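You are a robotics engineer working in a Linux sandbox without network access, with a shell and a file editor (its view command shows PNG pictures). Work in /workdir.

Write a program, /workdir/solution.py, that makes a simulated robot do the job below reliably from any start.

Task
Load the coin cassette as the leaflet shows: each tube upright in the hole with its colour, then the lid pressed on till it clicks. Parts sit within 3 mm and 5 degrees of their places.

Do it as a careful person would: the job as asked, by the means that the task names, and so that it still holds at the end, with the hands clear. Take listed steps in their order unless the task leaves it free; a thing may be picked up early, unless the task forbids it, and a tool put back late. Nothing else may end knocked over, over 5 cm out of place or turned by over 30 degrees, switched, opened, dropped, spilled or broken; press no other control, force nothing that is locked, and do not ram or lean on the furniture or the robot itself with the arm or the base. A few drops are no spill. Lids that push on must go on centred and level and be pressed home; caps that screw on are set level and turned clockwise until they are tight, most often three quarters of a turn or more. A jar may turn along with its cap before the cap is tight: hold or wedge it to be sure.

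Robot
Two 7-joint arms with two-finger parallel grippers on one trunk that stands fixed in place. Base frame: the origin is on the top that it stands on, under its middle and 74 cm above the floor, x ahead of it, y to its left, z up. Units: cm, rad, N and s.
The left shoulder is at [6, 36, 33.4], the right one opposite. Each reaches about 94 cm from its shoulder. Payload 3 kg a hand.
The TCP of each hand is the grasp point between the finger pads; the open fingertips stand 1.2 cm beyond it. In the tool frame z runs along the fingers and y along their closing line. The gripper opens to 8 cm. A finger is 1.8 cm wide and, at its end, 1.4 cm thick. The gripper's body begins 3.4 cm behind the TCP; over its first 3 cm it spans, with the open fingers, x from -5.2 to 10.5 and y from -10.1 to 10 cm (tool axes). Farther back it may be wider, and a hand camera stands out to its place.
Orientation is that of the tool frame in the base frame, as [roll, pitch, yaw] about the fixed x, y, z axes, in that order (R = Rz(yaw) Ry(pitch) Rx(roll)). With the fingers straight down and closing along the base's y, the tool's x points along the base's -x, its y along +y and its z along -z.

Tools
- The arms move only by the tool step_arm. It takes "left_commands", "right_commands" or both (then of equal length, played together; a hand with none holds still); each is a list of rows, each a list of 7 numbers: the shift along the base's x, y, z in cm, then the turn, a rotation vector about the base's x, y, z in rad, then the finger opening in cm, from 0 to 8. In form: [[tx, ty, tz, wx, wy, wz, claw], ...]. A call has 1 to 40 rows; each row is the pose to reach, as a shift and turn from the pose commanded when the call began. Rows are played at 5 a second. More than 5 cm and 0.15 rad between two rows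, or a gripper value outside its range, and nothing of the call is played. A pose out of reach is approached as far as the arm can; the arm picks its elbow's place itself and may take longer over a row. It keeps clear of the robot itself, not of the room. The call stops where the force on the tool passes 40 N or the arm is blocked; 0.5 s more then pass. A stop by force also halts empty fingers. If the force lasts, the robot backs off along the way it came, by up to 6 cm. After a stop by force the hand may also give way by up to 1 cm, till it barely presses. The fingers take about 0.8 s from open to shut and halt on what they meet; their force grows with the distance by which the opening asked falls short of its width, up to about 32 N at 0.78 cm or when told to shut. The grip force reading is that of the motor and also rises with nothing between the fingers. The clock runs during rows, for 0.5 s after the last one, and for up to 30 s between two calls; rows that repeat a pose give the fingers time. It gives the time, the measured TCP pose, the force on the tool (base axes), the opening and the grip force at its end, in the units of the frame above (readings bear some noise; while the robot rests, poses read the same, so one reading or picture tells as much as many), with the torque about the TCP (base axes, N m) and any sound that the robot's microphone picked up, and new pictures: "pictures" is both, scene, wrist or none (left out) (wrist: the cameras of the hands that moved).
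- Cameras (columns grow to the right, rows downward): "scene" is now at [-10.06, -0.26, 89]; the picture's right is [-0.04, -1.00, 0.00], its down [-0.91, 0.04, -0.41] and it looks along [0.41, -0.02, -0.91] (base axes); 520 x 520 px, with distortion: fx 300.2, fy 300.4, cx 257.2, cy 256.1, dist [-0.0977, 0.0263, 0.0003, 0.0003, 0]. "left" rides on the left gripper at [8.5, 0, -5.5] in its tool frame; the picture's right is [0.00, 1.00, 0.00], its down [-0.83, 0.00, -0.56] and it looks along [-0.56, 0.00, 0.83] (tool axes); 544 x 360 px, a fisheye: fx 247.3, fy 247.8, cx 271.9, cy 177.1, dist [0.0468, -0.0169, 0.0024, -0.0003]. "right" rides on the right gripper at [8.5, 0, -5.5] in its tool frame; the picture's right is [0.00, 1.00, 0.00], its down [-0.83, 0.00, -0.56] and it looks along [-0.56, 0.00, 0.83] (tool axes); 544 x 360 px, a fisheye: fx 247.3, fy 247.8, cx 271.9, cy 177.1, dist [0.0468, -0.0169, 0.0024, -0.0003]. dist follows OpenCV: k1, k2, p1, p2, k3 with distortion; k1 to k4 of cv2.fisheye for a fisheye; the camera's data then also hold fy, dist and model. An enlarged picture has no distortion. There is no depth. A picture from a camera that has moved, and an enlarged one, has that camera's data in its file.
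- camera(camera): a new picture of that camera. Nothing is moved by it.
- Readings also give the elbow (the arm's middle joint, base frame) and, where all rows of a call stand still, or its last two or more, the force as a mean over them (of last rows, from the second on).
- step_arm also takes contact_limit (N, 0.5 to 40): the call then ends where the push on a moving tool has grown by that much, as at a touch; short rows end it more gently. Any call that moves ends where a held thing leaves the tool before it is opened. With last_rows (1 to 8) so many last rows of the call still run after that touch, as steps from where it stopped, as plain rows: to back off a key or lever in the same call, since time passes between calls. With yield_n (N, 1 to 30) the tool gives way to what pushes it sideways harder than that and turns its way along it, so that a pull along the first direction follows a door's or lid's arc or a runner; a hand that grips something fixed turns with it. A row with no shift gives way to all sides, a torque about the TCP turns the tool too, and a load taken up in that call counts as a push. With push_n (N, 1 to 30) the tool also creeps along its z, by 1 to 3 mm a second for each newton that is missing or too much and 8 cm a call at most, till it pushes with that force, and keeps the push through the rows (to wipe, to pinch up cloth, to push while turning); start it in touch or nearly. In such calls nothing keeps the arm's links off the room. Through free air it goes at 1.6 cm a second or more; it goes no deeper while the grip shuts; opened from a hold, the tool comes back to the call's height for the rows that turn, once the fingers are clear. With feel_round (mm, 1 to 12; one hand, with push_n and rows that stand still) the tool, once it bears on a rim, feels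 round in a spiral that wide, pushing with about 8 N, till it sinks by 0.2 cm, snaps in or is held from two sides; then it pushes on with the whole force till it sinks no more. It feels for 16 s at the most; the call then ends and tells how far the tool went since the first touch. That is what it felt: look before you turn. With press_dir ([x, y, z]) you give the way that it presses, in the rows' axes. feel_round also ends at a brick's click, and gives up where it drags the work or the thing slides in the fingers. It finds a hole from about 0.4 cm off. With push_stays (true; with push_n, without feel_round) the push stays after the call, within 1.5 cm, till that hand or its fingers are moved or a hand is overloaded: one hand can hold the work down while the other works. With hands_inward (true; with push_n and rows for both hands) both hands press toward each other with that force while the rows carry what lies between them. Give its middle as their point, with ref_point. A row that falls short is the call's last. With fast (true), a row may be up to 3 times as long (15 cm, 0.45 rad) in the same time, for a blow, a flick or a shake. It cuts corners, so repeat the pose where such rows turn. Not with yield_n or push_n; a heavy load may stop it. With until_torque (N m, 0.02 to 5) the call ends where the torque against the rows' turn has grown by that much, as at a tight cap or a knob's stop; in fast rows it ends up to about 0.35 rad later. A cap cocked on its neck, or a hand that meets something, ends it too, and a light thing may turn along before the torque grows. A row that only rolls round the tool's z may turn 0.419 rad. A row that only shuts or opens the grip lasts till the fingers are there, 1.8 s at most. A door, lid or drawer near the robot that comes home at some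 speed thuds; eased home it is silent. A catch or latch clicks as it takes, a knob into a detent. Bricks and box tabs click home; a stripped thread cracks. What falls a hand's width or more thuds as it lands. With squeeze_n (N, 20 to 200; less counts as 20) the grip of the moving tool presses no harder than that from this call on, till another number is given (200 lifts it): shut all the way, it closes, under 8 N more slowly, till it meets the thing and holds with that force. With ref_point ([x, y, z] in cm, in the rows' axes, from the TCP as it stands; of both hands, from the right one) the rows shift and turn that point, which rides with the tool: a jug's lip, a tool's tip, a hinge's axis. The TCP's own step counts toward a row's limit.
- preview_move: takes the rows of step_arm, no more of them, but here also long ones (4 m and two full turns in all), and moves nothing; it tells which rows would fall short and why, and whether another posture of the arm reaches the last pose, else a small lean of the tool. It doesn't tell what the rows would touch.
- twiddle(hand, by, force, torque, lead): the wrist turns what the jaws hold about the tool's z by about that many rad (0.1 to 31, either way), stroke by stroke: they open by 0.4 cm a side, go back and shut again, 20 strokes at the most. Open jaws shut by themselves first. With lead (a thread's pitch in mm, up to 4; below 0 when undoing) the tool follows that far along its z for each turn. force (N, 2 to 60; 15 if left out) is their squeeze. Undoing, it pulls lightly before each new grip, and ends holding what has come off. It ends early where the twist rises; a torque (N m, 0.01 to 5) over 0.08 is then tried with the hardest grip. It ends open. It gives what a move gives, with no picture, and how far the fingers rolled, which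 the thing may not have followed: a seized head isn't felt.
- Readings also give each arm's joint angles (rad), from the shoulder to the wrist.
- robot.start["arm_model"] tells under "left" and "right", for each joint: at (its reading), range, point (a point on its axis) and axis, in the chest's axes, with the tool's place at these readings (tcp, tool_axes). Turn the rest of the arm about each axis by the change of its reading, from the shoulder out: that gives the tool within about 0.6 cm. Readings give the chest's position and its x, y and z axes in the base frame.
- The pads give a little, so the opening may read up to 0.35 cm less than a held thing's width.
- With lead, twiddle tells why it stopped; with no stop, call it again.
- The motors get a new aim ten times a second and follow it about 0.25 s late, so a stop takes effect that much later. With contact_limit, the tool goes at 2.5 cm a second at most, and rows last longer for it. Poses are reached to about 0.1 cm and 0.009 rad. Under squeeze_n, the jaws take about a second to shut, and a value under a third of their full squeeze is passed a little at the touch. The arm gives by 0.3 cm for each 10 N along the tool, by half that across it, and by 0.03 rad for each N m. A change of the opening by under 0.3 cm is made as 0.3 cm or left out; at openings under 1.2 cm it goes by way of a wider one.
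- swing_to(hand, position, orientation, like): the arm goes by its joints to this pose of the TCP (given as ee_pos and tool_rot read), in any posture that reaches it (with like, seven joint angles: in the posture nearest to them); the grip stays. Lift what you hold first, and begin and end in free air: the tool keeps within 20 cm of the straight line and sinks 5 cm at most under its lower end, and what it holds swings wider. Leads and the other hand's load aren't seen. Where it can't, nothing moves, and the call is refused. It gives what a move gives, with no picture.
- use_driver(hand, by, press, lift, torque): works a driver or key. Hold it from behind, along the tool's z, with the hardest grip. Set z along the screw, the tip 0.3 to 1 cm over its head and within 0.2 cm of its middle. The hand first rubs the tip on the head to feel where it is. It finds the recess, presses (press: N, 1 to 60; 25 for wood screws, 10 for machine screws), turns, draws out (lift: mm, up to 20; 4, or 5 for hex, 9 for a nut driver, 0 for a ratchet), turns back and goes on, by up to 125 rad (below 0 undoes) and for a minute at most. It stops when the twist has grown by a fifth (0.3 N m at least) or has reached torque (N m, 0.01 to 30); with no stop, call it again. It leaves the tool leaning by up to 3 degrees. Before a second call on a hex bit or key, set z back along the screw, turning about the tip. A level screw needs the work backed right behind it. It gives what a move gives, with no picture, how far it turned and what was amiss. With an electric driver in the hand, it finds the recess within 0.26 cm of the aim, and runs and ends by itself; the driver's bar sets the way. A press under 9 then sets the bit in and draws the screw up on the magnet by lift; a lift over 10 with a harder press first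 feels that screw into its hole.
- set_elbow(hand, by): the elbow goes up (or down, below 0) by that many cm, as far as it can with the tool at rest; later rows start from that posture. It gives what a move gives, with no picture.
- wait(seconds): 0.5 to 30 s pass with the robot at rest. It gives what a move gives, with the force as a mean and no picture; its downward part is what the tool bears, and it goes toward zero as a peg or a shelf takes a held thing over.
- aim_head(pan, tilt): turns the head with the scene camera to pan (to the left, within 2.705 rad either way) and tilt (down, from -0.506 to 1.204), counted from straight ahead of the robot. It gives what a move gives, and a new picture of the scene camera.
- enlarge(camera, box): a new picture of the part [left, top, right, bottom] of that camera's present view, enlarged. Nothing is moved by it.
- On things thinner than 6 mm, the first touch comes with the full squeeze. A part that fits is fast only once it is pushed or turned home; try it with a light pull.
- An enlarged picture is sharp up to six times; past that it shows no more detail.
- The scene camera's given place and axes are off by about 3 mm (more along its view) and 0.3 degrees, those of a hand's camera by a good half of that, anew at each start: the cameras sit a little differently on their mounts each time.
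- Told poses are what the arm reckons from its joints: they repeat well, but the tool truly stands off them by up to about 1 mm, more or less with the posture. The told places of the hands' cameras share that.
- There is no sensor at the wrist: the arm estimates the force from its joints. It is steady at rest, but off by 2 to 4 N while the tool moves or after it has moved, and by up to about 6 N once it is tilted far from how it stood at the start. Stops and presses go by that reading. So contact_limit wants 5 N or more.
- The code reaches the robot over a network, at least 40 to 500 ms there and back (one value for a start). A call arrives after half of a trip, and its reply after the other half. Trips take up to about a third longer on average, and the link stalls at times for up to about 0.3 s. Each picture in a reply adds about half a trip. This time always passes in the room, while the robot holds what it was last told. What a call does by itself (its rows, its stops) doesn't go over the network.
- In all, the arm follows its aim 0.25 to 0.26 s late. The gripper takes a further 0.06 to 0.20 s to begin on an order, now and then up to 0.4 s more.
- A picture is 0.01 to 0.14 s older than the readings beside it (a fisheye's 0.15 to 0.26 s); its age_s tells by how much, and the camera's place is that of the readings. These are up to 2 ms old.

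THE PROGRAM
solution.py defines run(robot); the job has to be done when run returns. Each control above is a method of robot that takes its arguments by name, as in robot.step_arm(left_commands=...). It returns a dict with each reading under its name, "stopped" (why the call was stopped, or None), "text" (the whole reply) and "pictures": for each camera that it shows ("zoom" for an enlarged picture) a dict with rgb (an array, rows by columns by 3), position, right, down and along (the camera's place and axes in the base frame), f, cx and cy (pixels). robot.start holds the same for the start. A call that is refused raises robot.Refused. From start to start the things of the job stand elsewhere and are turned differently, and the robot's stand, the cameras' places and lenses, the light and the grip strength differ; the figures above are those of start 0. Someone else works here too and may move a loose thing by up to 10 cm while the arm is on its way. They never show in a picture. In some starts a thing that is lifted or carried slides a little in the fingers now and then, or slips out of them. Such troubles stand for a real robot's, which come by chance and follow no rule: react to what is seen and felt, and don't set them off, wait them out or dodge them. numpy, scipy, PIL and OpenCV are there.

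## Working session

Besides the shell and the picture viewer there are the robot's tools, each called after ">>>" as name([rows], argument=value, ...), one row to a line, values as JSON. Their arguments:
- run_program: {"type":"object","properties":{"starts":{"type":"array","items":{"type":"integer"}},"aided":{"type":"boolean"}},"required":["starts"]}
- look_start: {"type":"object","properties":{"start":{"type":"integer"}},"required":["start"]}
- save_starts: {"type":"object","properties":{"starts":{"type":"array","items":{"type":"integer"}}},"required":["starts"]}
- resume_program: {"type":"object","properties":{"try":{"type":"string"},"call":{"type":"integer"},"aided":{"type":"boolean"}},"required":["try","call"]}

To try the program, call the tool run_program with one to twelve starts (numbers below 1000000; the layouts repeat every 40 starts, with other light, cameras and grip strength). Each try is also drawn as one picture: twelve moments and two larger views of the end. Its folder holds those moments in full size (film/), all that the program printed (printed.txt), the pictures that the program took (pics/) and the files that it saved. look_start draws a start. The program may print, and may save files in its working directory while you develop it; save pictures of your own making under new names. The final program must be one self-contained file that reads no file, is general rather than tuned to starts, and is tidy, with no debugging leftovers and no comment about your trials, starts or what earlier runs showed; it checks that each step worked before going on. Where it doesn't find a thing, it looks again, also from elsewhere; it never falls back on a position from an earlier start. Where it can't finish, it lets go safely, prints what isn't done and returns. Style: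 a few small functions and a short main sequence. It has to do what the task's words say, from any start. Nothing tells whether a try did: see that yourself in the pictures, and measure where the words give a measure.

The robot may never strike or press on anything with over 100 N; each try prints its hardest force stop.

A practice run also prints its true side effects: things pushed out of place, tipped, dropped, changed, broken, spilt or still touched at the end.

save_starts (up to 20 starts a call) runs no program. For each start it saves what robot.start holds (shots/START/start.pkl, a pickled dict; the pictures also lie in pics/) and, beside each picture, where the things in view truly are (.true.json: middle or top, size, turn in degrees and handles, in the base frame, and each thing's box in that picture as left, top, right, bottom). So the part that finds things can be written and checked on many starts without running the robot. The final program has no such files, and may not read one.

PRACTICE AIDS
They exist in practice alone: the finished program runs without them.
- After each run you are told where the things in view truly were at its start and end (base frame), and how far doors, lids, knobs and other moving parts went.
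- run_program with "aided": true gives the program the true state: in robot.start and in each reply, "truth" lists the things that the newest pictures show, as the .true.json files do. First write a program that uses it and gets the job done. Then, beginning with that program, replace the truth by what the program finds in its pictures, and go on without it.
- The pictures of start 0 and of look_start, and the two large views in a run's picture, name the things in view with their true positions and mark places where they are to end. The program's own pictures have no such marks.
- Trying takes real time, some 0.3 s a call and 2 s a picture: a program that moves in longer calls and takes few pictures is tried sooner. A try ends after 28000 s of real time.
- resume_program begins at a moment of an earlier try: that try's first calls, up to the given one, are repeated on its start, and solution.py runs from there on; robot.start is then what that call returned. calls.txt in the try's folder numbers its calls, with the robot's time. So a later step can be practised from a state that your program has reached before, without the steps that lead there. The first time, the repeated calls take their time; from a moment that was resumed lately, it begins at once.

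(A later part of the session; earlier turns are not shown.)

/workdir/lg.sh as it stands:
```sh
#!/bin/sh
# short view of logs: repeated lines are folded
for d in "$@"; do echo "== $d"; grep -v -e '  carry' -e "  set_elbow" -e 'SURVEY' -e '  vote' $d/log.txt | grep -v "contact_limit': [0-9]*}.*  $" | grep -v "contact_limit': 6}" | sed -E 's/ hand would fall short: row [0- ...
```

```bash
cd /workdir && cat src/e_plan.py
```

```text
# ---------------------------------------------------------------- planning

LOOK_HEIGHT = 14                                # of the TCP over a thing, before it is grasped
LEVELS = np.array([8, 12, 15, 18, 23, 32, 41])  # at which the TCP may travel
HUBS = grid((22, 32, 44), (-40, -24, -8, 8, 24, 40))        # by way of which it may travel
Move = namedtuple('Move', 'name kind arm grip skew there onward end')
SEAT, STAND, LAY, DRAG = range(4)              # the kinds of move, the most direct first


def opening_for(name, skew=0.):
    return min((width_of(name) + 1.8 * abs(np.sin(skew))) / np.cos(skew) + 2.4, 8)


def grips_for(name):
    """Ways to hold a thing, by the kind of move: to seat it, to stand it elsewhere, to lay it anew."""
    def ways(degrees, spots):
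        grips = pose_at(pitch=np.radians(np.repeat(degrees, len(spots))))
        grips[:, :3] = -(axes_of(grips) @ np.tile(spots, (len(degrees), 1))[..., None])[..., 0]
        return grips

    if name == 'lid':
        along = grid((0, -4, 4, -8, 8), 0, .65)
        return [ways([0], along[:1]), ways([0, -15, 15, 30], along), ways([-45, -30, 45], along)]
    return [ways([0, -15, 15, -25, 25], grid(0, 0, 3.05)),
            ways([-55, -48, -40, -30, -15, 0, 15, 30, 40, 48, 55, 65, 75], [(0, 0, 2.75), (-.5, 0, 3.5), (.5, 0, 3.5)]),
            ways([-140, -130, -120, -105, -90, -75, -65, 90, 105, 120, 130, 140], grid(0, 0, (0, -2, 2, -3.8, 3.8)))]


def off_the_table(hands):
    """The same poses, raised where the fingertips would touch the table."""
    lowest = .3 + 1.2 * np.cos(hands[..., 4]) + .9 * abs(np.sin(hands[..., 4]))
    return hands + pose_at(z=np.maximum(lowest - hands[..., 2], 0))


def over(hands):
    return hands + pose_at(z=np.maximum(LOOK_HEIGHT - hands[..., 2], 5.5))


def in_the_way(arm, things, name=None):
    """All that the arm has to keep off while it deals with the named thing."""
    return {**without(things, name), 'shoulder': pose_at(*arm.shoulder[:2] * (1, -1))}


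def joint_room(arm, obstacles, hands):
    """How far the joints are from a limit at each hand pose: below 0 if out of reach or the forearm would touch."""
    _, room, forearm = arm.solve(hands)
    return np.where(gap(without(obstacles, *ROBOT), forearm).min(1) > 6.5, room, -1)


def awkwardness(arm, obstacles, hands, opening):
    """A cost for each hand pose, infinite where it is out of reach or would touch something."""
    cost, room = np.full(len(hands), np.inf), joint_room(arm, obstacles, hands)
    fit = (room > .04) & (abs(hands[:, 4]) < 1.35)
    if fit.any():
        points = to_base(hands[fit], hand_points(opening))
        cost[fit] = 5 * (.35 - room[fit]).clip(0) + abs(hands[fit, 4]) + .3 * CHANCE.random(fit.sum())
        cost[fit] += .3 * (28 - np.linalg.norm(hands[fit, :2] - obstacles['shoulder'][:2], axis=1)).clip(0)
        for pad, price in ((.6, np.inf), (1.4, 2), (3, 1)):
            cost[fit] += np.where(gap(obstacles, points, pad).min(1) < 0, price, 0)
    return cost


def grasps(holds, things, name):
    """The ways to take a thing, given the grips for each arm, easiest first: (arm, hand pose, grip, skew).

    Fingers that come down skew on a lying tube turn it into line as they shut.
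    """
    pose, found = things[name], []
    if is_standing(name, pose):
        turned = pose * (1, 1, 1, 0, 0, 0) + pose_at(yaw=(np.arange(36) + CHANCE.random()) * np.pi / 18)
    else:
        turned = np.array([pose, pose * (1, 1, 1, -1, -1, 1) + pose_at(yaw=np.pi)])
    for arm, skew in product(holds, (0, -.3, .3, -.6, .6, -.85, .85) if name in TUBES and len(turned) == 2 else [0]):
        poses = np.repeat(turned, len(holds[arm]), 0)
        hands = off_the_table(hand_for(poses, np.tile(holds[arm], (len(turned), 1))))
        grips, hands = grip_of(hands, poses), arm.unwound(hands + pose_at(yaw=skew))
        obstacles, opening = in_the_way(arm, things, name), opening_for(name, skew)
        off_middle = np.linalg.norm(grips[:, :3], axis=1)
        cost = awkwardness(arm, obstacles, hands, opening) + 3 * abs(skew) + .2 * off_middle + 2.5 * (off_middle > 3.3)
        cost += .02 * np.linalg.norm(hands[:, :2] - arm.shoulder[:2], axis=1)
        for k in np.flatnonzero((cost < np.inf) & (arm.solve(over(hands))[1] > .02)):
            if gap({name: pose}, to_base(hands[k], hand_points(opening))).min() > .15 + .4 * abs(skew) and (
                    not skew or gap(obstacles, to_base(thing_in(hands[k], grips[k]), hull(name))).min() > -.7):
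                found.append((cost[k], arm, hands[k], grips[k], skew))
    return [way[1:] for way in sorted(found, key=lambda way: way[0])]


def ways_to_seat(arm, scene, name, grip):
    """Ways to the seat, easiest first: (the thing's pose there, the hand's pose beside it for a look)."""
    frame, obstacles = scene.things['frame'], in_the_way(arm, scene.things, name)
    turn, side, second = grid((0, np.pi), (-1, 1), (0, 1)).T
    aside, rise = (13.5 - 3.5 * second, 5.5) if name == 'lid' else (7, 5.5 + 7.5 * second)
    seats = arm.unwound(seat_of(name, frame) + pose_at(yaw=turn))
    hands = hand_for(seats, grip)
    besides = hands + pose_at(*np.outer(axes_of(frame)[:2, 1], side * aside), rise)
    cost = sum(awkwardness(arm, obstacles, poses, opening_for(name)) for poses in (hands, besides)) + side + 2.5 * second
    cost[gap(obstacles, to_base(thing_in(besides, grip), hull(name)), 1.5).min(1) < 1] = np.inf
    return [(seats[k], besides[k]) for k in np.argsort(cost) if cost[k] < np.inf]


def ways_to_spot(arm, scene, name, grip, near):
    """Ways to set a thing down on the bare mat, easiest first: (its pose there, the hand's pose over it)."""
    obstacles = in_the_way(arm, scene.things, name)
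    pitch = 0 if -1.05 < wrapped(grip[4]) < 1.4 else np.pi / 2 * np.sign(wrapped(grip[4]))
    height = .8 if name == 'lid' else TUBES[name] if pitch else HALF
    spots = arm.unwound(grid(np.arange(18, 56, 3), np.arange(-45, 46, 3), height, 0, pitch, np.arange(12) * np.pi / 6))
    spots = spots[np.hypot(spots[:, 0] - arm.shoulder[0], abs(spots[:, 1]) - abs(arm.shoulder[1])) > 31]
    outline = to_base(spots, hull(name)[::3])
    room = gap(without(obstacles, 'table'), outline * (1, 1, 0) + (0, 0, .5)).min(1)
    cost = sum(.05 * np.linalg.norm(spots[:, :2] - end[:2], axis=1) for end in (near, scene.things['frame']))
    cost += abs(spots[:, 5] - near[5]) / 3 - .7 * room.clip(0, 10)
    cost -= 6 * scene.bare(spots[:, None, :3] + circle(0, 0, 0, 13, 12)[:, :3]).mean(1)
    cost[(room < 2.5) | ~scene.bare(outline).all(1)] = np.inf
    best = np.argsort(cost)[:900]
    hands = hand_for(spots[best], grip)
    cost = cost[best] + awkwardness(arm, obstacles, off_the_table(hands), opening_for(name))
    return [(spots[best[k]], hands[k] + 6 * UP) for k in np.argsort(cost) if cost[k] < np.inf]


def clear_routes(arm, obstacles, points, start, goal, lowest):
    """Ways up, across and down to the goal on which the hand's points stay clear, low and short ones first."""
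    def clear(poses, pad):
        swept = to_base(poses, points)
        return np.minimum(gap(obstacles, swept, pad), gap(obstacles, swept - (0, 0, 2), pad)).min(1) > 0

    def tops(pose, pad):
        """The pose raised to each level, or else to the nearest level that will do."""
        poses = pose + pose_at(z=(LEVELS.clip(lowest) - pose[2]).clip(0))
        fit = np.flatnonzero((np.minimum.accumulate(joint_room(arm, obstacles, poses)) > .01) & clear(poses, pad))
        return {level: tuple(poses[fit[abs(fit - level).argmin()]]) for level in range(len(LEVELS)) if len(fit)}.values()

    def length(way):
        return np.linalg.norm(np.diff([start, *way, goal], axis=0)[:, :3] * (1, 1, 2), axis=1).sum() + 8 * len(way)

    for pad in (1.4, .5):
        ways = [list(ends) for ends in np.array(sorted(set(zip(tops(start, pad), tops(goal, pad)))))]
        ways += [[a, np.r_[hub, max(a[2], b[2]), (a + b)[3:] / 2], b] for a, b in ways for hub in HUBS]
        for way in sorted(ways, key=length):
            if all(clear(between(way, step, step / 13), pad).all() for step in (12, 2)) \
                    and joint_room(arm, obstacles, between(way, 4, .25)).min() > .01:
                yield way + [goal]


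def route(arm, obstacles, points, goal, lowest=0, before=(), after=()):
    """The corners of a clear way to the goal that the arm can follow between those before and after, or None.

    A slanted hand may also begin by drawing back along its fingers.
    """
    start = [arm.aim, *before][-1]
    back = start + pose_at(*np.outer(axes_of(start)[:, 2], (2, 5)))
    may_back = abs(start[4]) > .5 and gap(without(obstacles, *ROBOT), to_base(back, points)).min() > 0
    for first in [[], [back[1]]][:1 + may_back]:
        for way in islice(clear_routes(arm, obstacles, points, [start, *first][-1], goal, lowest), 0, 13, 4):
            if arm.can_follow([*before, *first, *way, *after]):
                return first + way
    return None


def ways_on(arm, scene, name, grip, ends, before=()):
    """Those of the first ends that the arm can carry the thing to: (the corners of the way, its pose there)."""
    points = np.r_[hand_points(width_of(name)), to_base(grip, hull(name))]
    for end, look in islice(ends, 5):
        corners = route(arm, in_the_way(arm, scene.things, name), points, look, 0, before, [hand_for(end, grip)])
        if corners:
            yield corners, end


def holds_for(arms, scene, name):
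    """For each kind of grasp, the grips that each arm may use. For the seat: the least slanted that get there."""
    grips, seating = grips_for(name), {}
    for arm, grip in product(arms, grips[SEAT]):
        if arm not in seating and any(ways_on(arm, scene, name, grip, ways_to_seat(arm, scene, name, grip))):
            seating[arm] = grip[None]
    return [seating, dict.fromkeys(arms, grips[STAND]), dict.fromkeys(arms, grips[LAY])]


def helps(holds, scene, name, spot, kind):
    """Whether a thing at this spot can be taken further by a more direct kind of move."""
    return any(any(carries(holds, scene.having(name, spot), name, better, 3)) for better in range(kind))


def carries(holds, scene, name, kind, tries=24):
    """The moves of this kind that carry a thing nearer to its seat."""
    found = grasps(holds[kind], scene.things, name)
    for arm, hand, grip, skew in (found[:6] + found[6::3])[:tries]:
        there = route(arm, in_the_way(arm, scene.things), hand_points(opening_for(name, skew)), over(hand), 18, (), [hand])
        if there:
            ends = ways_to_seat(arm, scene, name, grip) if kind == SEAT else (
                way for way in ways_to_spot(arm, scene, name, grip, hand)[:120:4] if helps(holds, scene, name, way[0], kind))
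            for onward, end in islice(ways_on(arm, scene, name, grip, ends, there + [hand]), 2):
                yield Move(name, kind, arm, grip, skew, there, onward, end)


def presses(name, pose):
    """Hand poses that put the shut fingertips just over the top of a lying thing."""
    tops = to_base(pose, grid((-11, -6, 0, 6, 11), (-1.2, 1.2), 0) if name == 'lid' else grid(0, 0, np.linspace(-4.2, 4.2, 5)))
    hands = grid(0, 0, .4 + TUBES.get(name, .8), 0, np.arange(-1, .8, .25), np.arange(24) * np.pi / 12)
    tips = (axes_of(hands) @ pose_at(.9 * np.sign(hands[:, 4]), 0, -1.2)[:, :3, None])[..., 0]
    hands = (hands + pose_at(*(tops[:, None] - tips).transpose(2, 0, 1))).reshape(-1, 6)
    return hands[gap({name: pose}, to_base(hands, hand_points(0))).min(1) > 0]


def strokes(arm, scene, name):
    """The straight ways in which the arm can drag a thing over the mat: (room gained, shift, hand poses)."""
    def room(shift):
        return gap(without(obstacles, 'table'), outline + shift[:3] + (0, 0, 4)).clip(0, 12).mean()

    pose, obstacles = scene.things[name], {**in_the_way(arm, scene.things, name), 'margin': pose_at()}
    outline, starts = to_base(pose, hull(name)), arm.unwound(presses(name, pose))
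    first = awkwardness(arm, obstacles, starts, 0)
    for heading in pose[5] + np.arange(0, 6.2, np.pi / 6 if name == 'lid' else np.pi):
        way, best = pose_at(np.cos(heading), np.sin(heading)), np.argsort(first)[:300]
        hands, cost = starts[best], first[best]
        for shift in np.outer(np.arange(2.5, 21, 2.5), way):
            cost = np.maximum(cost, awkwardness(arm, obstacles, hands + shift, 0))
            hands, cost = hands[cost < np.inf], cost[cost < np.inf]
            if not len(hands) or gap(without(obstacles, 'table'), outline + shift[:3]).min() < -.8:
                break
            x, y = (pose + shift)[:2]
            if x > 12 and (abs(y) < 36 or scene.bare((pose + shift + 15 * way)[None, None, :3]).all()):
                yield room(shift) - room(0 * shift), shift, hands[np.argsort(cost)[:15:5]]


def drags(holds, scene, name):
    """The moves that drag a lying thing to where it can be grasped, then those that only make it freer."""
    found = [(*stroke, arm) for arm in holds[LAY] for stroke in strokes(arm, scene, name)]
    for must_help, (gain, shift, hands, arm) in product((True, False), sorted(found, key=lambda way: -way[0])[:24]):
        end = laid_flat(name, scene.things[name] + shift)
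        if helps(holds, scene, name, end, DRAG) if must_help else gain > .5:
            for hand in hands:
                onward = [hand, hand + shift, over(hand + shift)]
                there = route(arm, in_the_way(arm, scene.things), hand_points(0), over(hand), 18, (), onward)
                if there:
                    yield Move(name, DRAG, arm, grip_of(hand, scene.things[name]), 0, there, onward, end)


def drawback(move):
    """How much higher than usual a move lifts the thing, and how slanted it seats it."""
    return max(0, *(corner[2] - 20 for corner in move.onward)) + 30 * abs(move.grip[4]) * (move.kind == SEAT)


def best_move(arms, scene, name, kinds):
    """Of the easiest moves for a thing, the one with the least drawback, or None."""
    holds, best = holds_for(arms, scene, name), None
    for kind in kinds if holds[SEAT] else ():
        for move in islice(drags(holds, scene, name) if kind == DRAG else carries(holds, scene, name, kind), 20):
            best = min(best or move, move, key=drawback)
            if drawback(best) < .1:
                break
        if best:
            break
    return best


def plan(arms, scene, wanted):
    """The next move for the wanted thing, or else for one that is in its way."""
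    def distance(name):
        return np.linalg.norm((scene.things[name] - places)[:, :2], axis=1).min()

    if wanted not in scene.things:
        raise Retry(f'{wanted}: not to be seen')
    places, cleared = np.array([scene.things[wanted], seat_of(wanted, scene.things['frame'])]), scene
    near = [name for name in without(SEATS, wanted, *scene.seated) if name in scene.things and distance(name) < 22]
    move = best_move(arms, scene, wanted, (SEAT, STAND, LAY))
    for name in sorted(near, key=distance):
        cleared = cleared.having(name, -100 * UP)
        if not move and best_move(arms, cleared, wanted, (SEAT, STAND, LAY)):
            move = best_move(arms, scene, name, (STAND, LAY))
    if not move and not is_standing(wanted, scene.things[wanted]):
        move = best_move(arms, scene, wanted, [DRAG])
    if not move:
        raise Retry(f'{wanted}: no way to reach it')
    return move
```

```bash
cd /workdir && cat src/f_steps.py src/z_dbg.py build.sh
```

```text
# ---------------------------------------------------------------- the steps

PATIENCE = 14                                   # attempts for each thing
HANDOVER = pose_at(35, 0, 26, yaw=np.pi)        # between the arms and over all that is on the table


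def approach(move, scene):
    """Go over the thing and look just where it is. Gives the hand's pose at it, or None if the move no longer fits."""
    name, arm, skew = move.name, move.arm, pose_at(yaw=move.skew)
    arm.opening = 0 if move.kind == DRAG else opening_for(name, move.skew)
    arm.move(*move.there)
    arm.raise_elbow()
    guess = np.r_[scene.things[name][:3], (arm.aim - skew + move.grip)[3:]]
    view = arm.look_at(to_base(guess, hull(name) * 1.3))
    doubt = pose_at(.5, .5, yaw=0 if is_standing(name, guess) else .06)
    others = {**without(scene.things, name, 'table'), 'hand': arm.pose}
    pose = measure(view, name, around(guess), doubt, pose_at(z=.15), others)
    if np.linalg.norm(pose[:2] - guess[:2]) > 2:
        raise Retry(f'{name}: it was moved')
    pose[2] = guess[2]
    hand, scene.things[name] = hand_for(pose, move.grip) + skew, pose
    if move.kind == DRAG:
        return hand
    if name in TUBES and abs(pose[4]) > 1 and coin_vote(view, name, pose) < -.04:
        scene.things[name] = flipped(pose)
        return None
    return hand if any(ways_on(arm, scene, name, move.grip, [(move.end, move.onward[-1])], [over(hand), hand])) else None


def reach_for(arm, name, hand):
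    arm.move(over(hand))
    if not arm.feel_to(hand):
        raise Retry(f'{name}: something is in the way of the fingers')


def drag(arm, name, hand, shift):
    """Press the fingertips on a thing and draw it along."""
    reach_for(arm, name, hand + .3 * UP)
    if arm.feel_to(hand - 1.3 * UP, 6, .1):
        raise Retry(f'{name}: the fingers missed it')
    arm.push_down(8)
    arm.push_down(8, shift)
    arm.move(over(arm.aim))


def pick_up(arm, name, hand, grip):
    reach_for(arm, name, hand)
    arm.set_fingers(0)
    arm.grip = grip
    if not arm.holds(name):
        raise Retry(f'{name}: the fingers did not get it')


def check_grip(arm, name):
    """Measure how the thing sits in the fingers now: it may have slid down."""
    view = arm.look_at(to_base(thing_in(arm.pose, arm.grip), hull(name) * (1.2, 1.2, 1.4))).within(arm.pose)
    if name == 'lid':
        slides, doubt, slack = [0, .3, .6, .9, 1.2], pose_at(.3, .15, .2, 0, .02), pose_at(roll=.004, yaw=.004)
    else:
        slides, doubt, slack = [0, 1, 2], pose_at(.3, .15, 1, 0, .12), pose_at(roll=.004)
    guesses = arm.grip + pose_at(*np.outer(axes_of(arm.grip)[:, 2], -np.array(slides)))
    arm.grip = measure(view, name, guesses, doubt, slack, {'hand': pose_at()})


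def check_frame(arm, scene, name):
    """Measure the frame's pose through the hand camera."""
    guess = scene.things['frame']
    reach = PIN if name == 'lid' else 6
    view = arm.look_at(to_base(guess, SEATS[name] * (1, 1, 0) + grid((-reach, reach), (-5, 4), (0, 5))))
    others = {**without(scene.things, 'frame', 'table'), 'hand': arm.pose, name: thing_in(arm.pose, arm.grip)}
    scene.things['frame'] = measure(
        view, 'frame', around(guess), pose_at(.4, .4, yaw=.015), pose_at(z=.15, roll=.003, pitch=.003), others)


def carry(arm, scene, name, ends):
    """Take the held thing to the first of these ends that is in reach. Gives its pose there."""
    for corners, end in ways_on(arm, scene, name, arm.grip, ends):
        arm.move(*corners[:-1])
        if not arm.feel_to(corners[-1], 15):
            raise Retry(arm.stopped or f'{name}: something is in its way')
        if not arm.holds(name):
            raise Retry(f'{name}: it has slipped out')
        return end
    raise Retry(f'{name}: no way to carry it')


def let_go(arm, name):
    arm.set_fingers(opening_for(name))
    with suppress(Retry):
        arm.move(over(arm.aim))


def set_down(arm, name, spot):
    """Lower the held thing straight and level onto the mat, and let go."""
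    hand = hand_for(spot, arm.grip)
    arm.move(hand + 3 * UP)
    arm.feel_to(off_the_table(hand - .5 * UP), 6, .2)
    let_go(arm, name)


def line_up(arm, scene, name):
    """Bring the held thing just over its seat. Gives the hand's pose at the seat."""
    check_frame(arm, scene, name)
    check_grip(arm, name)
    seat = seat_of(name, scene.things['frame'])
    seat[3:] = 0, 0, arm.aim[5] + wrapped(seat[5] - arm.aim[5], np.pi)
    hand = hand_for(seat, arm.grip)
    height = max(arm.aim[2], hand[2] + 5.5)
    arm.move(np.r_[arm.aim[:2], height, hand[3:]], np.r_[hand[:2], height, hand[3:]], hand + 4 * UP)
    return hand


def slide_in(arm, hand):
    """Lower a tube into its hole, and tell whether it is in."""
    if not arm.feel_to(hand + .2 * UP, 8, .25) and arm.width > 1:
        arm.push_down(12, feel_round=3)
    return arm.pose[2] < hand[2] + 1.5


def press_on(arm, hand):
    """Set the lid on the pins and press till it clicks, and tell whether it went down on them."""
    arm.feel_to(hand - .2 * UP, 8, .2)
    if arm.pose[2] > hand[2] + .5 and arm.width > 1:
        arm.push_down(10, feel_round=3)
    for force in (22, 30):
        if arm.pose[2] < hand[2] + .5 and not arm.clicked:
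            arm.feel_to(arm.aim - 2.2 * UP, force, .07)
    return arm.clicked or arm.pose[2] < hand[2] + .5


def seat(arm, scene, name):
    """Put the held thing into its seat and let go. After a miss, back off and measure again.

    Gives False, with the lid still in the hand, where that goes down again and again without a click.
    """
    look, arm.clicked, times_down = arm.aim, False, 0
    for _ in range(4):
        hand = line_up(arm, scene, name)
        times_down += (slide_in if name in TUBES else press_on)(arm, hand)
        if times_down and (name in TUBES or arm.clicked):
            let_go(arm, name)
            return True
        arm.move(np.r_[hand[:2], max(look[2], hand[2] + 5.5), hand[3:]], look)
        if times_down == 2:
            return False
    raise Retry(f'{name}: it does not go into its place')


def put_aside(arm, scene, name):
    """After a setback, set down what the hand still holds."""
    if arm.holds(name):
        try:
            set_down(arm, name, carry(arm, scene, name, ways_to_spot(arm, scene, name, arm.grip, arm.aim)))
        except Retry as setback:
            print(setback)
    if arm.holds(name):
        arm.feel_to(off_the_table(arm.aim - arm.aim[2] * UP))
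    arm.set_fingers(opening_for(name))


def go_to_rest(arm, things):
    """Take the empty hand to the side of the table: by a high way, a low one, or else straight up and by its joints."""
    for lowest in (18, 0) if things else [41]:
        if not arm.is_at_rest():
            with suppress(Retry):
                arm.move(*route(arm, in_the_way(arm, things), hand_points(arm.width), arm.rest, lowest) or ())
    if not arm.is_at_rest():
        arm.feel_to(np.r_[arm.aim[:2], arm.rest[2], arm.aim[3:]], 15)
    if arm.opening < 8:
        arm.set_fingers(8)
    arm.raise_elbow()
    arm.swing_to_rest()


def turn_over(giver, taker, scene):
    """Pass the lid to the other hand, which takes it by its other face, and set it down."""
    def facing(arm, back=0, roll=np.pi / 2):
        lid = HANDOVER + pose_at(y=arm.sign * back, roll=arm.sign * roll)
        return hand_for(lid, arm.grip * (1, 1, 1, 0, 0, 0))

    taker.grip = pose_at(3.5, 0, -.7)
    carry(giver, scene, 'lid', [(HANDOVER, facing(giver, roll=0))])
    giver.move(facing(giver))
    taker.move(facing(taker, 25, 0) + 8 * UP, facing(taker, 6))
    if taker.feel_to(facing(taker)):
        taker.set_fingers(0)
    if taker.holds('lid'):
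        giver, taker = taker, giver
    taker.set_fingers(8)
    taker.move(facing(taker, 6), facing(taker, 25, 0) + 8 * UP)
    go_to_rest(taker, scene.things)
    giver.move(facing(giver, roll=0))
    put_aside(giver, scene, 'lid')


def transfer(arms, move, scene, hand):
    """Take the thing to the end of the move, or to another that is as good, and tell whether it is seated."""
    name, arm = move.name, move.arm
    others = ways_to_seat(arm, scene, name, move.grip) if move.kind == SEAT else ways_to_spot(arm, scene, name, move.grip, hand)
    try:
        pick_up(arm, name, hand, move.grip)
        scene.things[name] = end = carry(arm, scene, name, [(move.end, move.onward[-1]), *others])
        if move.kind != SEAT:
            set_down(arm, name, end)
        elif seat(arm, scene, name):
            return True
        else:
            print('lid: no click, so it is upside down')
            turn_over(arm, arms[arm is arms[0]], scene)
        return False
    except (Retry, arm.robot.Refused):
        for arm in arms:
            put_aside(arm, scene, name)
        raise


def work_on(arms, scene, wanted):
    """Make the next move for the wanted thing, and tell whether that has put it into its seat."""
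    for _ in range(3):
        move = plan(arms, scene, wanted)
        hand = approach(move, scene)
        if hand is None:
            go_to_rest(move.arm, scene.things)
        elif move.kind == DRAG:
            drag(move.arm, move.name, hand, move.onward[1] - move.onward[0])
            return False
        else:
            return transfer(arms, move, scene, hand)
    raise Retry(f'{wanted}: no way to take it on')


def run(robot):
    arms = [Arm(robot, side) for side in ('left', 'right')]
    head = View(robot.aim_head(pan=0, tilt=1.1)['pictures']['scene'])
    things, loaded, to_do, attempts, in_doubt = {}, [], list(SEATS), Counter(), False
    while to_do and attempts[to_do[0]] <= PATIENCE:
        attempts[to_do[0]] += 1
        try:
            for arm in arms:
                go_to_rest(arm, things)
            scene = survey(robot, arms, head, loaded, in_doubt)
            things, to_do, in_doubt = scene.things, [name for name in SEATS if name not in scene.seated], False
            if to_do and attempts[to_do[0]] <= PATIENCE and work_on(arms, scene, to_do[0]):
                loaded.append(to_do[0])
        except (Retry, robot.Refused) as setback:
            print(setback)
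            in_doubt = True
    print('not done: ' + ', '.join(to_do) if to_do else 'done')


# ---- development hooks
import time as _t, pickle as _pk
np.set_printoptions(precision=2, suppress=True, linewidth=200)
_LOG = open('log.txt', 'w'); _N = [0]; _T0 = _t.time()
def _log(*a):
    print(f'[{_N[0]} {_t.time()-_T0:.0f}s]', *a, file=_LOG, flush=True)
class _Spy:
    def __init__(s, r): s._r = r; s.start = r.start; s.Refused = r.Refused
    def __getattr__(s, n):
        def f(**k):
            _N[0] += 1
            r = getattr(s._r, n)(**k)
            if n == 'step_arm':
                h = 'left' if 'left_commands' in k else 'right'
                o = {a: b for a, b in k.items() if 'commands' not in a}
                if o or r['stopped'] or r.get('heard'):
                    _log('  step', h, o, r[h + '_ee_pos'], 'F', r[h + '_force'], 'w', r[h + '_width'], (r['stopped'] or '')[:90], r.get('heard') or '')
            if n in ('set_elbow', 'swing_to'): _log('  ' + n, k['hand'], round(k.get('by', 0), 1), r[k['hand'] + '_elbow'], np.round(r[k['hand'] + '_joint angles'], 1).tolist(), (r['stopped'] or '')[:90])
            if n == 'preview_move' and 'every row is in reach' not in r['text']: _log('  preview', r['text'][:160])
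            return r
        return f
_fit = fit_edges; _Q = []
def fit_edges(*a):
    r = _fit(*a); _Q.append(r); return r
_measure = measure
def measure(view, name, guesses, doubt, slack, others):
    del _Q[:]; p = guess = guesses[0]
    try:
        p = _measure(view, name, guesses, doubt, slack, others); return p
    finally:
        b = max(_Q[2::3], key=lambda f: f[1])
        _log('  fit', name, guess.round(3).tolist(), '->', b[0].round(3).tolist(), 'q', [round(float(f[1]), 2) for f in _Q[2::3]], 'col %.2f' % likeness([view], name, b[0][None])[0])
        _pk.dump((view.picture, view.eye, view.axes, name, guess, doubt, slack, others, b[0]), open(f'fit_{_N[0]:03d}_{name}.pkl', 'wb'))
_keep = Scene.keep
def keep(s, name, pose, score, least):
    s.__dict__.setdefault('txt', []).append(f'{name} {score:.2f} ({pose[0]:.1f},{pose[1]:.1f},{pose[2]:.1f} p{np.degrees(pose[4]):.0f} y{np.degrees(pose[5]):.0f})'); _keep(s, name, pose, score, least)
Scene.keep = keep
_sinit = Scene.__init__
def sinit(s, *a):
    _sinit(s, *a); _log('SURVEY', len(s.views), '; '.join(s.txt), s.seated, 'wall', s.things.get('wall', [0])[0]); _pk.dump([v.picture for v in s.views], open(f'views_{_N[0]:03d}.pkl', 'wb'))
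    _pk.dump((s.things, s.bare(grid(np.arange(-10, 80.1, 1), np.arange(-70, 70.1, 1))[None])[0].reshape(91, 141), s.seated), open(f'scene_{_N[0]:03d}.pkl', 'wb'))
Scene.__init__ = sinit
_plan = plan
def plan(arms, scene, name):
    p = _plan(arms, scene, name); _log('PLAN', p.name, p.arm.side, 'there', *p.there, 'grip', p.grip, 'top %.0f' % max(c[2] for c in p.onward), 'SEAT STAND LAY DRAG'.split()[p.kind], p.end[[0, 1, 5]] if p.kind else ''); _log('  carry', *p.onward); return p
_vote = coin_vote
def coin_vote(*a):
    v = _vote(*a); _log('  vote', a[1], round(v, 2)); return v
_ri = Retry.__init__
def _rinit(s, *a): _ri(s, *a); _log('RETRY', *a)
Retry.__init__ = _rinit
_run = run
def _spy(robot):
    s = _Spy(robot)
    if 'arm_model' not in s.start or len(s.start.get('pictures') or {}) < 3:
        st = dict(s.start)
        if 'arm_model' not in st: st = {**_pk.load(open('/workdir/shots/0/start.pkl', 'rb')), **st}
        st['pictures'] = {c: robot.camera(camera=c)['pictures'][c] for c in ('left', 'right', 'scene')}
        s.start = st
    return s
def run(robot): _run(_spy(robot)); _log('END')
#!/bin/sh
cat src/a_*.py src/b_*.py src/c_*.py src/d_*.py src/e_*.py src/f_*.py > prog.py
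if [ "$1" = clean ]; then cp prog.py solution.py; else cat prog.py src/z_dbg.py $1 > solution.py; fi
python -c "import ast;ast.parse(open('solution.py').read())" && wc -l prog.py
```

>>> run_program(starts=[66,68,44,47,50,99])

```text
start 66: the program ran to its end; ended at 940 s after 416 calls; force stops 0; side effects: none; picture: runs/032_start66/film.png
truly, at the start (base frame, cm): cassette frame middle [33.9, -5.2, 6.4], turned 171.0 degrees; two euro tube middle [37.0, -31.1, 5.9], turned -171.0 degrees; one euro tube middle [15.2, 6.2, 5.3], turned -14.0 degrees; fifty cent tube middle [43.9, -39.8, 5.3], turned 64.0 degrees; twenty cent tube middle [42.0, 13.7, 6.0], turned -88.0 degrees; ten cent tube middle [39.3, -21.8, 6.0], turned -112.0 degrees; five cent tube middle [44.0, 18.0, 6.0], turned -99.0 degrees; cassette lid middle [22.1, -28.9, 0.8], turned 78.0 degrees; leaflet middle [62.1, -14.3, 13.3], turned -90.0 degrees; tube stand middle [44.0, 18.0, 1.4], turned -116.0 degrees; tube stand middle [38.2, -26.5, 1.4], turned -103.0 degrees
truly, at the end (base frame, cm): cassette frame middle [33.9, -5.2, 6.4], turned 171.0 degrees; two euro tube middle [43.3, -7.1, 6.5], turned 33.0 degrees; one euro tube middle [39.5, -6.5, 6.5], turned 160.0 degrees; fifty cent tube middle [35.7, -5.9, 6.5], turned -99.0 degrees; twenty cent tube middle [32.0, -5.3, 6.5], turned -166.0 degrees; ten cent tube middle [28.3, -4.7, 6.5], turned -169.0 degrees; five cent tube middle [24.5, -4.1, 6.5], turned 171.0 degrees; cassette lid middle [33.9, -5.6, 12.7], turned 171.0 degrees
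stopped in row 4 (right hand): the held thing left the tool; the commanded pose is now the measured one
stopped in row 5 (right hand): the held thing left the tool; the commanded pose is now the measured one
done

start 68: the program ran to its end; ended at 724 s after 346 calls; force stops 0; side effects: none; picture: runs/032_start68/film.png
truly, at the start (base frame, cm): cassette frame middle [35.9, -10.0, 6.4], turned -90.0 degrees; two euro tube middle [47.8, -10.8, 5.3], turned -62.0 degrees; one euro tube middle [28.1, -3.7, 5.3], turned -161.0 degrees; fifty cent tube middle [45.8, -36.0, 5.3], turned 8.0 degrees; twenty cent tube middle [43.4, 11.1, 6.0], turned -53.0 degrees; ten cent tube middle [33.0, -34.0, 6.0], turned -132.0 degrees; five cent tube middle [42.7, 15.8, 6.0], turned -64.0 degrees; cassette lid middle [15.7, -13.9, 0.8], turned 92.0 degrees; leaflet middle [62.5, -10.1, 13.3], turned -90.0 degrees; tube stand middle [42.7, 15.8, 1.4], turned -81.0 degrees
truly, at the end (base frame, cm): cassette frame middle [35.9, -10.0, 6.4], turned -90.0 degrees; two euro tube middle [36.3, -0.5, 6.5], turned 47.0 degrees; one euro tube middle [36.3, -4.3, 6.5], turned 111.0 degrees; fifty cent tube middle [36.3, -8.1, 6.5], turned -43.0 degrees; twenty cent tube middle [36.3, -11.9, 6.5], turned -59.0 degrees; ten cent tube middle [36.3, -15.7, 6.5], turned -77.0 degrees; five cent tube middle [36.3, -19.5, 6.5], turned 166.0 degrees; cassette lid middle [36.3, -10.0, 12.7], turned 90.0 degrees
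stopped in row 7 (left hand): the held thing left the tool; the commanded pose is now the measured one
done

start 44: the program ran to its end; ended at 819 s after 343 calls; force stops 0; side effects: none; picture: runs/032_start44/film.png
truly, at the start (base frame, cm): cassette frame middle [32.1, -8.8, 6.4], turned -95.0 degrees; two euro tube middle [42.5, -8.8, 5.3], turned 118.0 degrees; one euro tube middle [51.3, 12.7, 1.4], turned -122.0 degrees; fifty cent tube middle [42.4, -32.3, 5.3], turned 103.0 degrees; twenty cent tube middle [40.8, 16.7, 6.0], turned -92.0 degrees; ten cent tube middle [30.6, -35.8, 6.0], turned -91.0 degrees; five cent tube middle [43.2, 20.9, 6.0], turned -103.0 degrees; cassette lid middle [13.1, -4.0, 0.8], turned -77.0 degrees; leaflet middle [59.2, -13.6, 13.3], turned -89.0 degrees; tube stand middle [43.2, 20.9, 1.4], turned -120.0 degrees
truly, at the end (base frame, cm): cassette frame middle [32.1, -8.8, 6.4], turned -95.0 degrees; two euro tube middle [33.3, 0.6, 6.5], turned -109.0 degrees; one euro tube middle [33.0, -3.2, 6.5], turned -129.0 degrees; fifty cent tube middle [32.6, -6.9, 6.5], turned 57.0 degrees; twenty cent tube middle [32.3, -10.7, 6.5], turned -72.0 degrees; ten cent tube middle [31.9, -14.5, 6.5], turned 40.0 degrees; five cent tube middle [31.6, -18.2, 6.5], turned 137.0 degrees; cassette lid middle [32.5, -8.8, 12.7], turned 85.0 degrees
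done

start 47: the program ran to its end; ended at 2019 s after 838 calls; force stops 0; side effects: none; picture: runs/032_start47/film.png
truly, at the start (base frame, cm): cassette frame middle [23.9, -17.6, 6.4], turned 174.0 degrees; two euro tube middle [19.4, -32.9, 5.3], turned 74.0 degrees; one euro tube middle [41.1, -5.3, 5.3], turned -164.0 degrees; fifty cent tube middle [41.9, -38.3, 5.3], turned -111.0 degrees; twenty cent tube middle [35.8, 12.1, 6.0], turned -58.0 degrees; ten cent tube middle [31.9, -35.3, 6.0], turned -104.0 degrees; five cent tube middle [35.5, 16.9, 6.0], turned -69.0 degrees; cassette lid middle [24.0, 11.6, 0.8], turned 101.0 degrees; leaflet middle [56.3, -14.8, 13.3], turned -91.0 degrees; tube stand middle [35.5, 16.9, 1.4], turned -86.0 degrees; masking tape middle [65.8, -58.0, 1.3], turned -90.0 degrees; tube stand middle [31.5, -40.1, 1.4], turned -95.0 degrees
truly, at the end (base frame, cm): cassette frame middle [23.9, -17.6, 6.4], turned 174.0 degrees; two euro tube middle [33.3, -19.0, 6.5], turned -173.0 degrees; one euro tube middle [29.5, -18.6, 6.5], turned 176.0 degrees; fifty cent tube middle [25.7, -18.2, 6.5], turned 51.0 degrees; twenty cent tube middle [22.0, -17.8, 6.5], turned -154.0 degrees; ten cent tube middle [18.2, -17.4, 6.5], turned -141.0 degrees; five cent tube middle [35.5, 16.9, 6.0], turned -69.0 degrees; cassette lid middle [51.1, 29.9, 0.8], turned -60.0 degrees
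stopped in row 10 (left hand): the held thing left the tool; the commanded pose is now the measured one
green: something is in the way of the fingers
stopped in row 19 (right hand): the held thing left the tool; the commanded pose is now the measured one
stopped in row 13 (left hand): the held thing left the tool; the commanded pose is now the measured one
red: no way to reach it
red: no way to reach it
red: no way to reach it
red: no way to reach it
red: no way to reach it
red: no way to reach it
red: no way to reach it
red: no way to reach it
red: no way to reach it
red: no way to reach it
red: no way to reach it
red: no way to reach it
red: no way to reach it
red: no way to reach it
red: no way to reach it
not done: red, lid

start 50: the program ran to its end; ended at 861 s after 393 calls; force stops 0; side effects: none; picture: runs/032_start50/film.png
truly, at the start (base frame, cm): cassette frame middle [24.9, -6.5, 6.4], turned -92.0 degrees; two euro tube middle [36.4, -11.8, 5.3], turned -3.0 degrees; one euro tube middle [27.3, 16.9, 5.3], turned -165.0 degrees; fifty cent tube middle [5.2, -14.6, 5.3], turned 72.0 degrees; twenty cent tube middle [36.3, 18.2, 6.0], turned -55.0 degrees; ten cent tube middle [30.9, -28.7, 6.0], turned -108.0 degrees; five cent tube middle [35.7, 23.0, 6.0], turned -66.0 degrees; cassette lid middle [14.8, -4.1, 0.8], turned -94.0 degrees; leaflet middle [51.9, -11.8, 13.3], turned -92.0 degrees; tube stand middle [35.7, 23.0, 1.4], turned -83.0 degrees
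truly, at the end (base frame, cm): cassette frame middle [24.9, -6.5, 6.4], turned -92.0 degrees; two euro tube middle [25.7, 2.9, 6.5], turned 85.0 degrees; one euro tube middle [25.5, -0.9, 6.5], turned 44.0 degrees; fifty cent tube middle [25.4, -4.6, 6.5], turned 25.0 degrees; twenty cent tube middle [25.2, -8.5, 6.5], turned -64.0 degrees; ten cent tube middle [25.1, -12.2, 6.5], turned 9.0 degrees; five cent tube middle [24.9, -16.1, 6.5], turned -58.0 degrees; cassette lid middle [25.3, -6.5, 12.7], turned -92.0 degrees
stopped in row 5 (left hand): the held thing left the tool; the commanded pose is now the measured one
done

start 99: the program ran to its end; ended at 870 s after 370 calls; force stops 0; side effects: none; picture: runs/032_start99/film.png
truly, at the start (base frame, cm): cassette frame middle [25.6, -7.5, 6.4], turned -89.0 degrees; two euro tube middle [36.6, -12.4, 5.3], turned -97.0 degrees; one euro tube middle [14.0, 11.6, 5.3], turned -38.0 degrees; fifty cent tube middle [14.6, -26.9, 5.3], turned -68.0 degrees; twenty cent tube middle [34.0, 13.9, 6.0], turned -67.0 degrees; ten cent tube middle [32.6, -28.4, 6.0], turned -96.0 degrees; five cent tube middle [34.4, 18.7, 6.0], turned -78.0 degrees; cassette lid middle [15.8, -8.1, 0.8], turned -88.0 degrees; leaflet middle [50.4, -0.9, 13.3], turned -90.0 degrees; tube stand middle [34.4, 18.7, 1.4], turned -95.0 degrees; tube stand middle [32.8, -33.2, 1.4], turned -87.0 degrees
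truly, at the end (base frame, cm): cassette frame middle [25.6, -7.5, 6.4], turned -89.0 degrees; two euro tube middle [25.8, 2.0, 6.5], turned 168.0 degrees; one euro tube middle [25.9, -1.8, 6.5], turned -40.0 degrees; fifty cent tube middle [25.9, -5.6, 6.5], turned -81.0 degrees; twenty cent tube middle [26.0, -9.4, 6.5], turned -70.0 degrees; ten cent tube middle [26.1, -13.2, 6.5], turned 16.0 degrees; five cent tube middle [26.2, -17.0, 6.5], turned 132.0 degrees; cassette lid middle [26.0, -7.5, 12.7], turned -88.0 degrees
done
```

```bash
cd /workdir; W=200 ./lg.sh runs/032_start47 | head -90
```

```text
== runs/032_start47
[30] preview right would meet the robot's body; short by 2.5 cm and 0.0 rad
   +1 more
[42] PLAN purple right grip [ 2.04 0. -1.84 0. -0.84 0. ] top 18 STAND [18. -6. 6.28]
[71] PLAN purple left grip [ 0. 0. -3.05 0. 0. 0. ] top 15 SEAT 
[99] swing_to left 0 [4.27, 29.31, 65.3] [-1.4, -0.5, -0.0, 2.3, 0.1, 1.4, -2.5] 
[100] swing_to left 0 [1.2, 30.69, 65.27] [-0.9, -0.5, -0.0, 2.3, 0.1, 1.4, -2.5] 
[114] PLAN yellow left grip [ 0. 0. -3.05 0. 0. 0. ] top 15 SEAT 
[140] swing_to left 0 [4.09, 29.31, 65.29] [-1.4, -0.5, -0.1, 2.3, 0.1, 1.4, -2.5] 
[141] swing_to left 0 [1.2, 30.71, 65.29] [-0.9, -0.5, -0.0, 2.3, 0.1, 1.4, -2.5] 
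[150] PLAN green right grip [-0.71 -0. -2.66 0. 0.26 0. ] top 18 STAND [54. 21. 5.24]
[177] PLAN green left grip [ 0. 0. -3.05 0. 0. 0. ] top 18 SEAT 
[188] step left {} [34.24, -2.06, 18.02] F [1.0, -0.8, 0.7] w 0.0 the held thing left the tool
[188] RETRY the held thing left the tool
[195] swing_to left 0 [4.2, 29.22, 65.3] [-1.4, -0.5, -0.1, 2.3, 0.1, 1.4, -2.5] 
[196] swing_to left 0 [1.11, 30.59, 65.21] [-0.9, -0.5, -0.0, 2.3, 0.1, 1.4, -2.5] 
[216] PLAN green right grip [ 2.02 -0. -1.91 0. -0.96 0. ] top 15 STAND [48. 33. 4.71]
[223] step right {'contact_limit': 8} [31.58, -1.86, 3.83] F [0.8, -3.6, -0.2] w 5.88 the arm was blocked
[223] RETRY green: something is in the way of the fingers
[251] PLAN green left grip [ 1.6 0. -0.87 0. -1.57 0. ] top 18 LAY [54. 21. 1.05]
[255] fit green [33.653, -0.206, 1.65, 0.0, -2.003, 0.735] -> [33.437, -0.496, 1.544, 0.0, -2.003, 0.677] q [0.52, 0.52, 0.52, 0.52, 0.52, 0.53, 0.53, 0.51, 0.53, 0.49] col 0.89
[273] swing_to left 0 [4.2, 29.39, 65.3] [-1.4, -0.5, -0.1, 2.3, 0.1, 1.4, -2.5] 
[274] swing_to left 0 [1.1, 30.6, 65.19] [-0.9, -0.5, -0.0, 2.3, 0.1, 1.4, -2.5] 
[283] PLAN green right grip [-2.58 -0. -1. 0. 1.31 0. ] top 14 STAND [48. 33. 6.28]
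[295] step right {} [47.74, 32.98, 13.92] F [-0.9, -3.3, 0.6] w 0.0 the held thing left the tool
[295] RETRY the held thing left the tool
[304] swing_to right 0 [4.09, -29.33, 65.3] [-1.4, -0.5, -0.1, 2.3, 0.1, 1.4, -2.5] 
[305] swing_to right 0 [1.2, -30.7, 65.31] [-0.9, -0.5, -0.0, 2.3, 0.1, 1.4, -2.5] 
[324] PLAN green right grip [-2.58 0. -1. 0. 1.31 0. ] top 14 STAND [42. 36. 2.09]
[347] swing_to right 0 [4.19, -29.28, 65.28] [-1.4, -0.5, -0.0, 2.3, 0.1, 1.4, -2.5] 
[348] swing_to right 0 [1.18, -30.71, 65.29] [-0.9, -0.5, -0.0, 2.3, 0.1, 1.4, -2.5] 
[355] PLAN green left grip [ 0. 0. -3.05 0. 0. 0. ] top 18 SEAT 
[366] step left {} [32.32, -4.53, 17.97] F [0.1, -0.9, 0.5] w 0.0 the held thing left the tool
[366] RETRY the held thing left the tool
[374] swing_to left 0 [4.09, 29.3, 65.31] [-1.4, -0.5, -0.1, 2.3, 0.1, 1.4, -2.5] 
[375] swing_to left 0 [1.2, 30.6, 65.3] [-0.9, -0.5, -0.0, 2.3, 0.1, 1.4, -2.5] 
[404] PLAN lid right grip [-0.49 -0. -0.86 0. 0.52 0. ] top 12 STAND [51. 30. 2.09]
[439] PLAN green left grip [-0.08 0. -0.29 0. 1.83 0. ] top 8 LAY [21. 3. 2.09]
[462] swing_to left 0 [4.1, 29.3, 65.3] [-1.4, -0.5, -0.1, 2.3, 0.1, 1.4, -2.5] 
[463] swing_to left 0 [1.3, 30.69, 65.31] [-0.9, -0.5, -0.0, 2.3, 0.1, 1.4, -2.5] 
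[472] PLAN green right grip [-2.33 0. -1.5 0. 1.13 0. ] top 14 STAND [27. 0. 5.76]
[502] PLAN green left grip [ 0. 0. -3.05 0. 0. 0. ] top 15 SEAT 
[530] swing_to left 0 [4.19, 29.38, 65.3] [-1.4, -0.5, -0.1, 2.3, 0.1, 1.4, -2.5] 
[531] swing_to left 0 [1.18, 30.81, 65.31] [-0.9, -0.5, -0.0, 2.3, 0.1, 1.4, -2.5] 
[539] PLAN orange left grip [ 0. 0. -3.05 0. 0. 0. ] top 15 SEAT 
[543] fit orange [36.0, 12.336, 5.95, 0.0, 0.0, 1.572] -> [35.753, 11.967, 5.67, 0.0, 0.0, 1.572] q [0.73, 0.73, 0.73, 0.73, 0.73, 0.73, 0.73, 0.73, 0.73, 0.73] col 0.36
[596] PLAN blue left grip [-0.79 0. -2.95 0. 0.26 0. ] top 22 SEAT 
[623] swing_to left 0 [4.19, 29.38, 65.31] [-1.4, -0.5, -0.1, 2.3, 0.1, 1.4, -2.5] 
[624] swing_to left 0 [1.18, 30.69, 65.31] [-0.9, -0.5, -0.0, 2.3, 0.1, 1.4, -2.5] 
[628] RETRY red: no way to reach it
[642] RETRY red: no way to reach it
[656] RETRY red: no way to reach it
[670] RETRY red: no way to reach it
[684] RETRY red: no way to reach it
[698] RETRY red: no way to reach it
[712] RETRY red: no way to reach it
[726] RETRY red: no way to reach it
[740] RETRY red: no way to reach it
[754] RETRY red: no way to reach it
[768] RETRY red: no way to reach it
[782] RETRY red: no way to reach it
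[796] RETRY red: no way to reach it
[810] RETRY red: no way to reach it
[824] RETRY red: no way to reach it
[838] END
```

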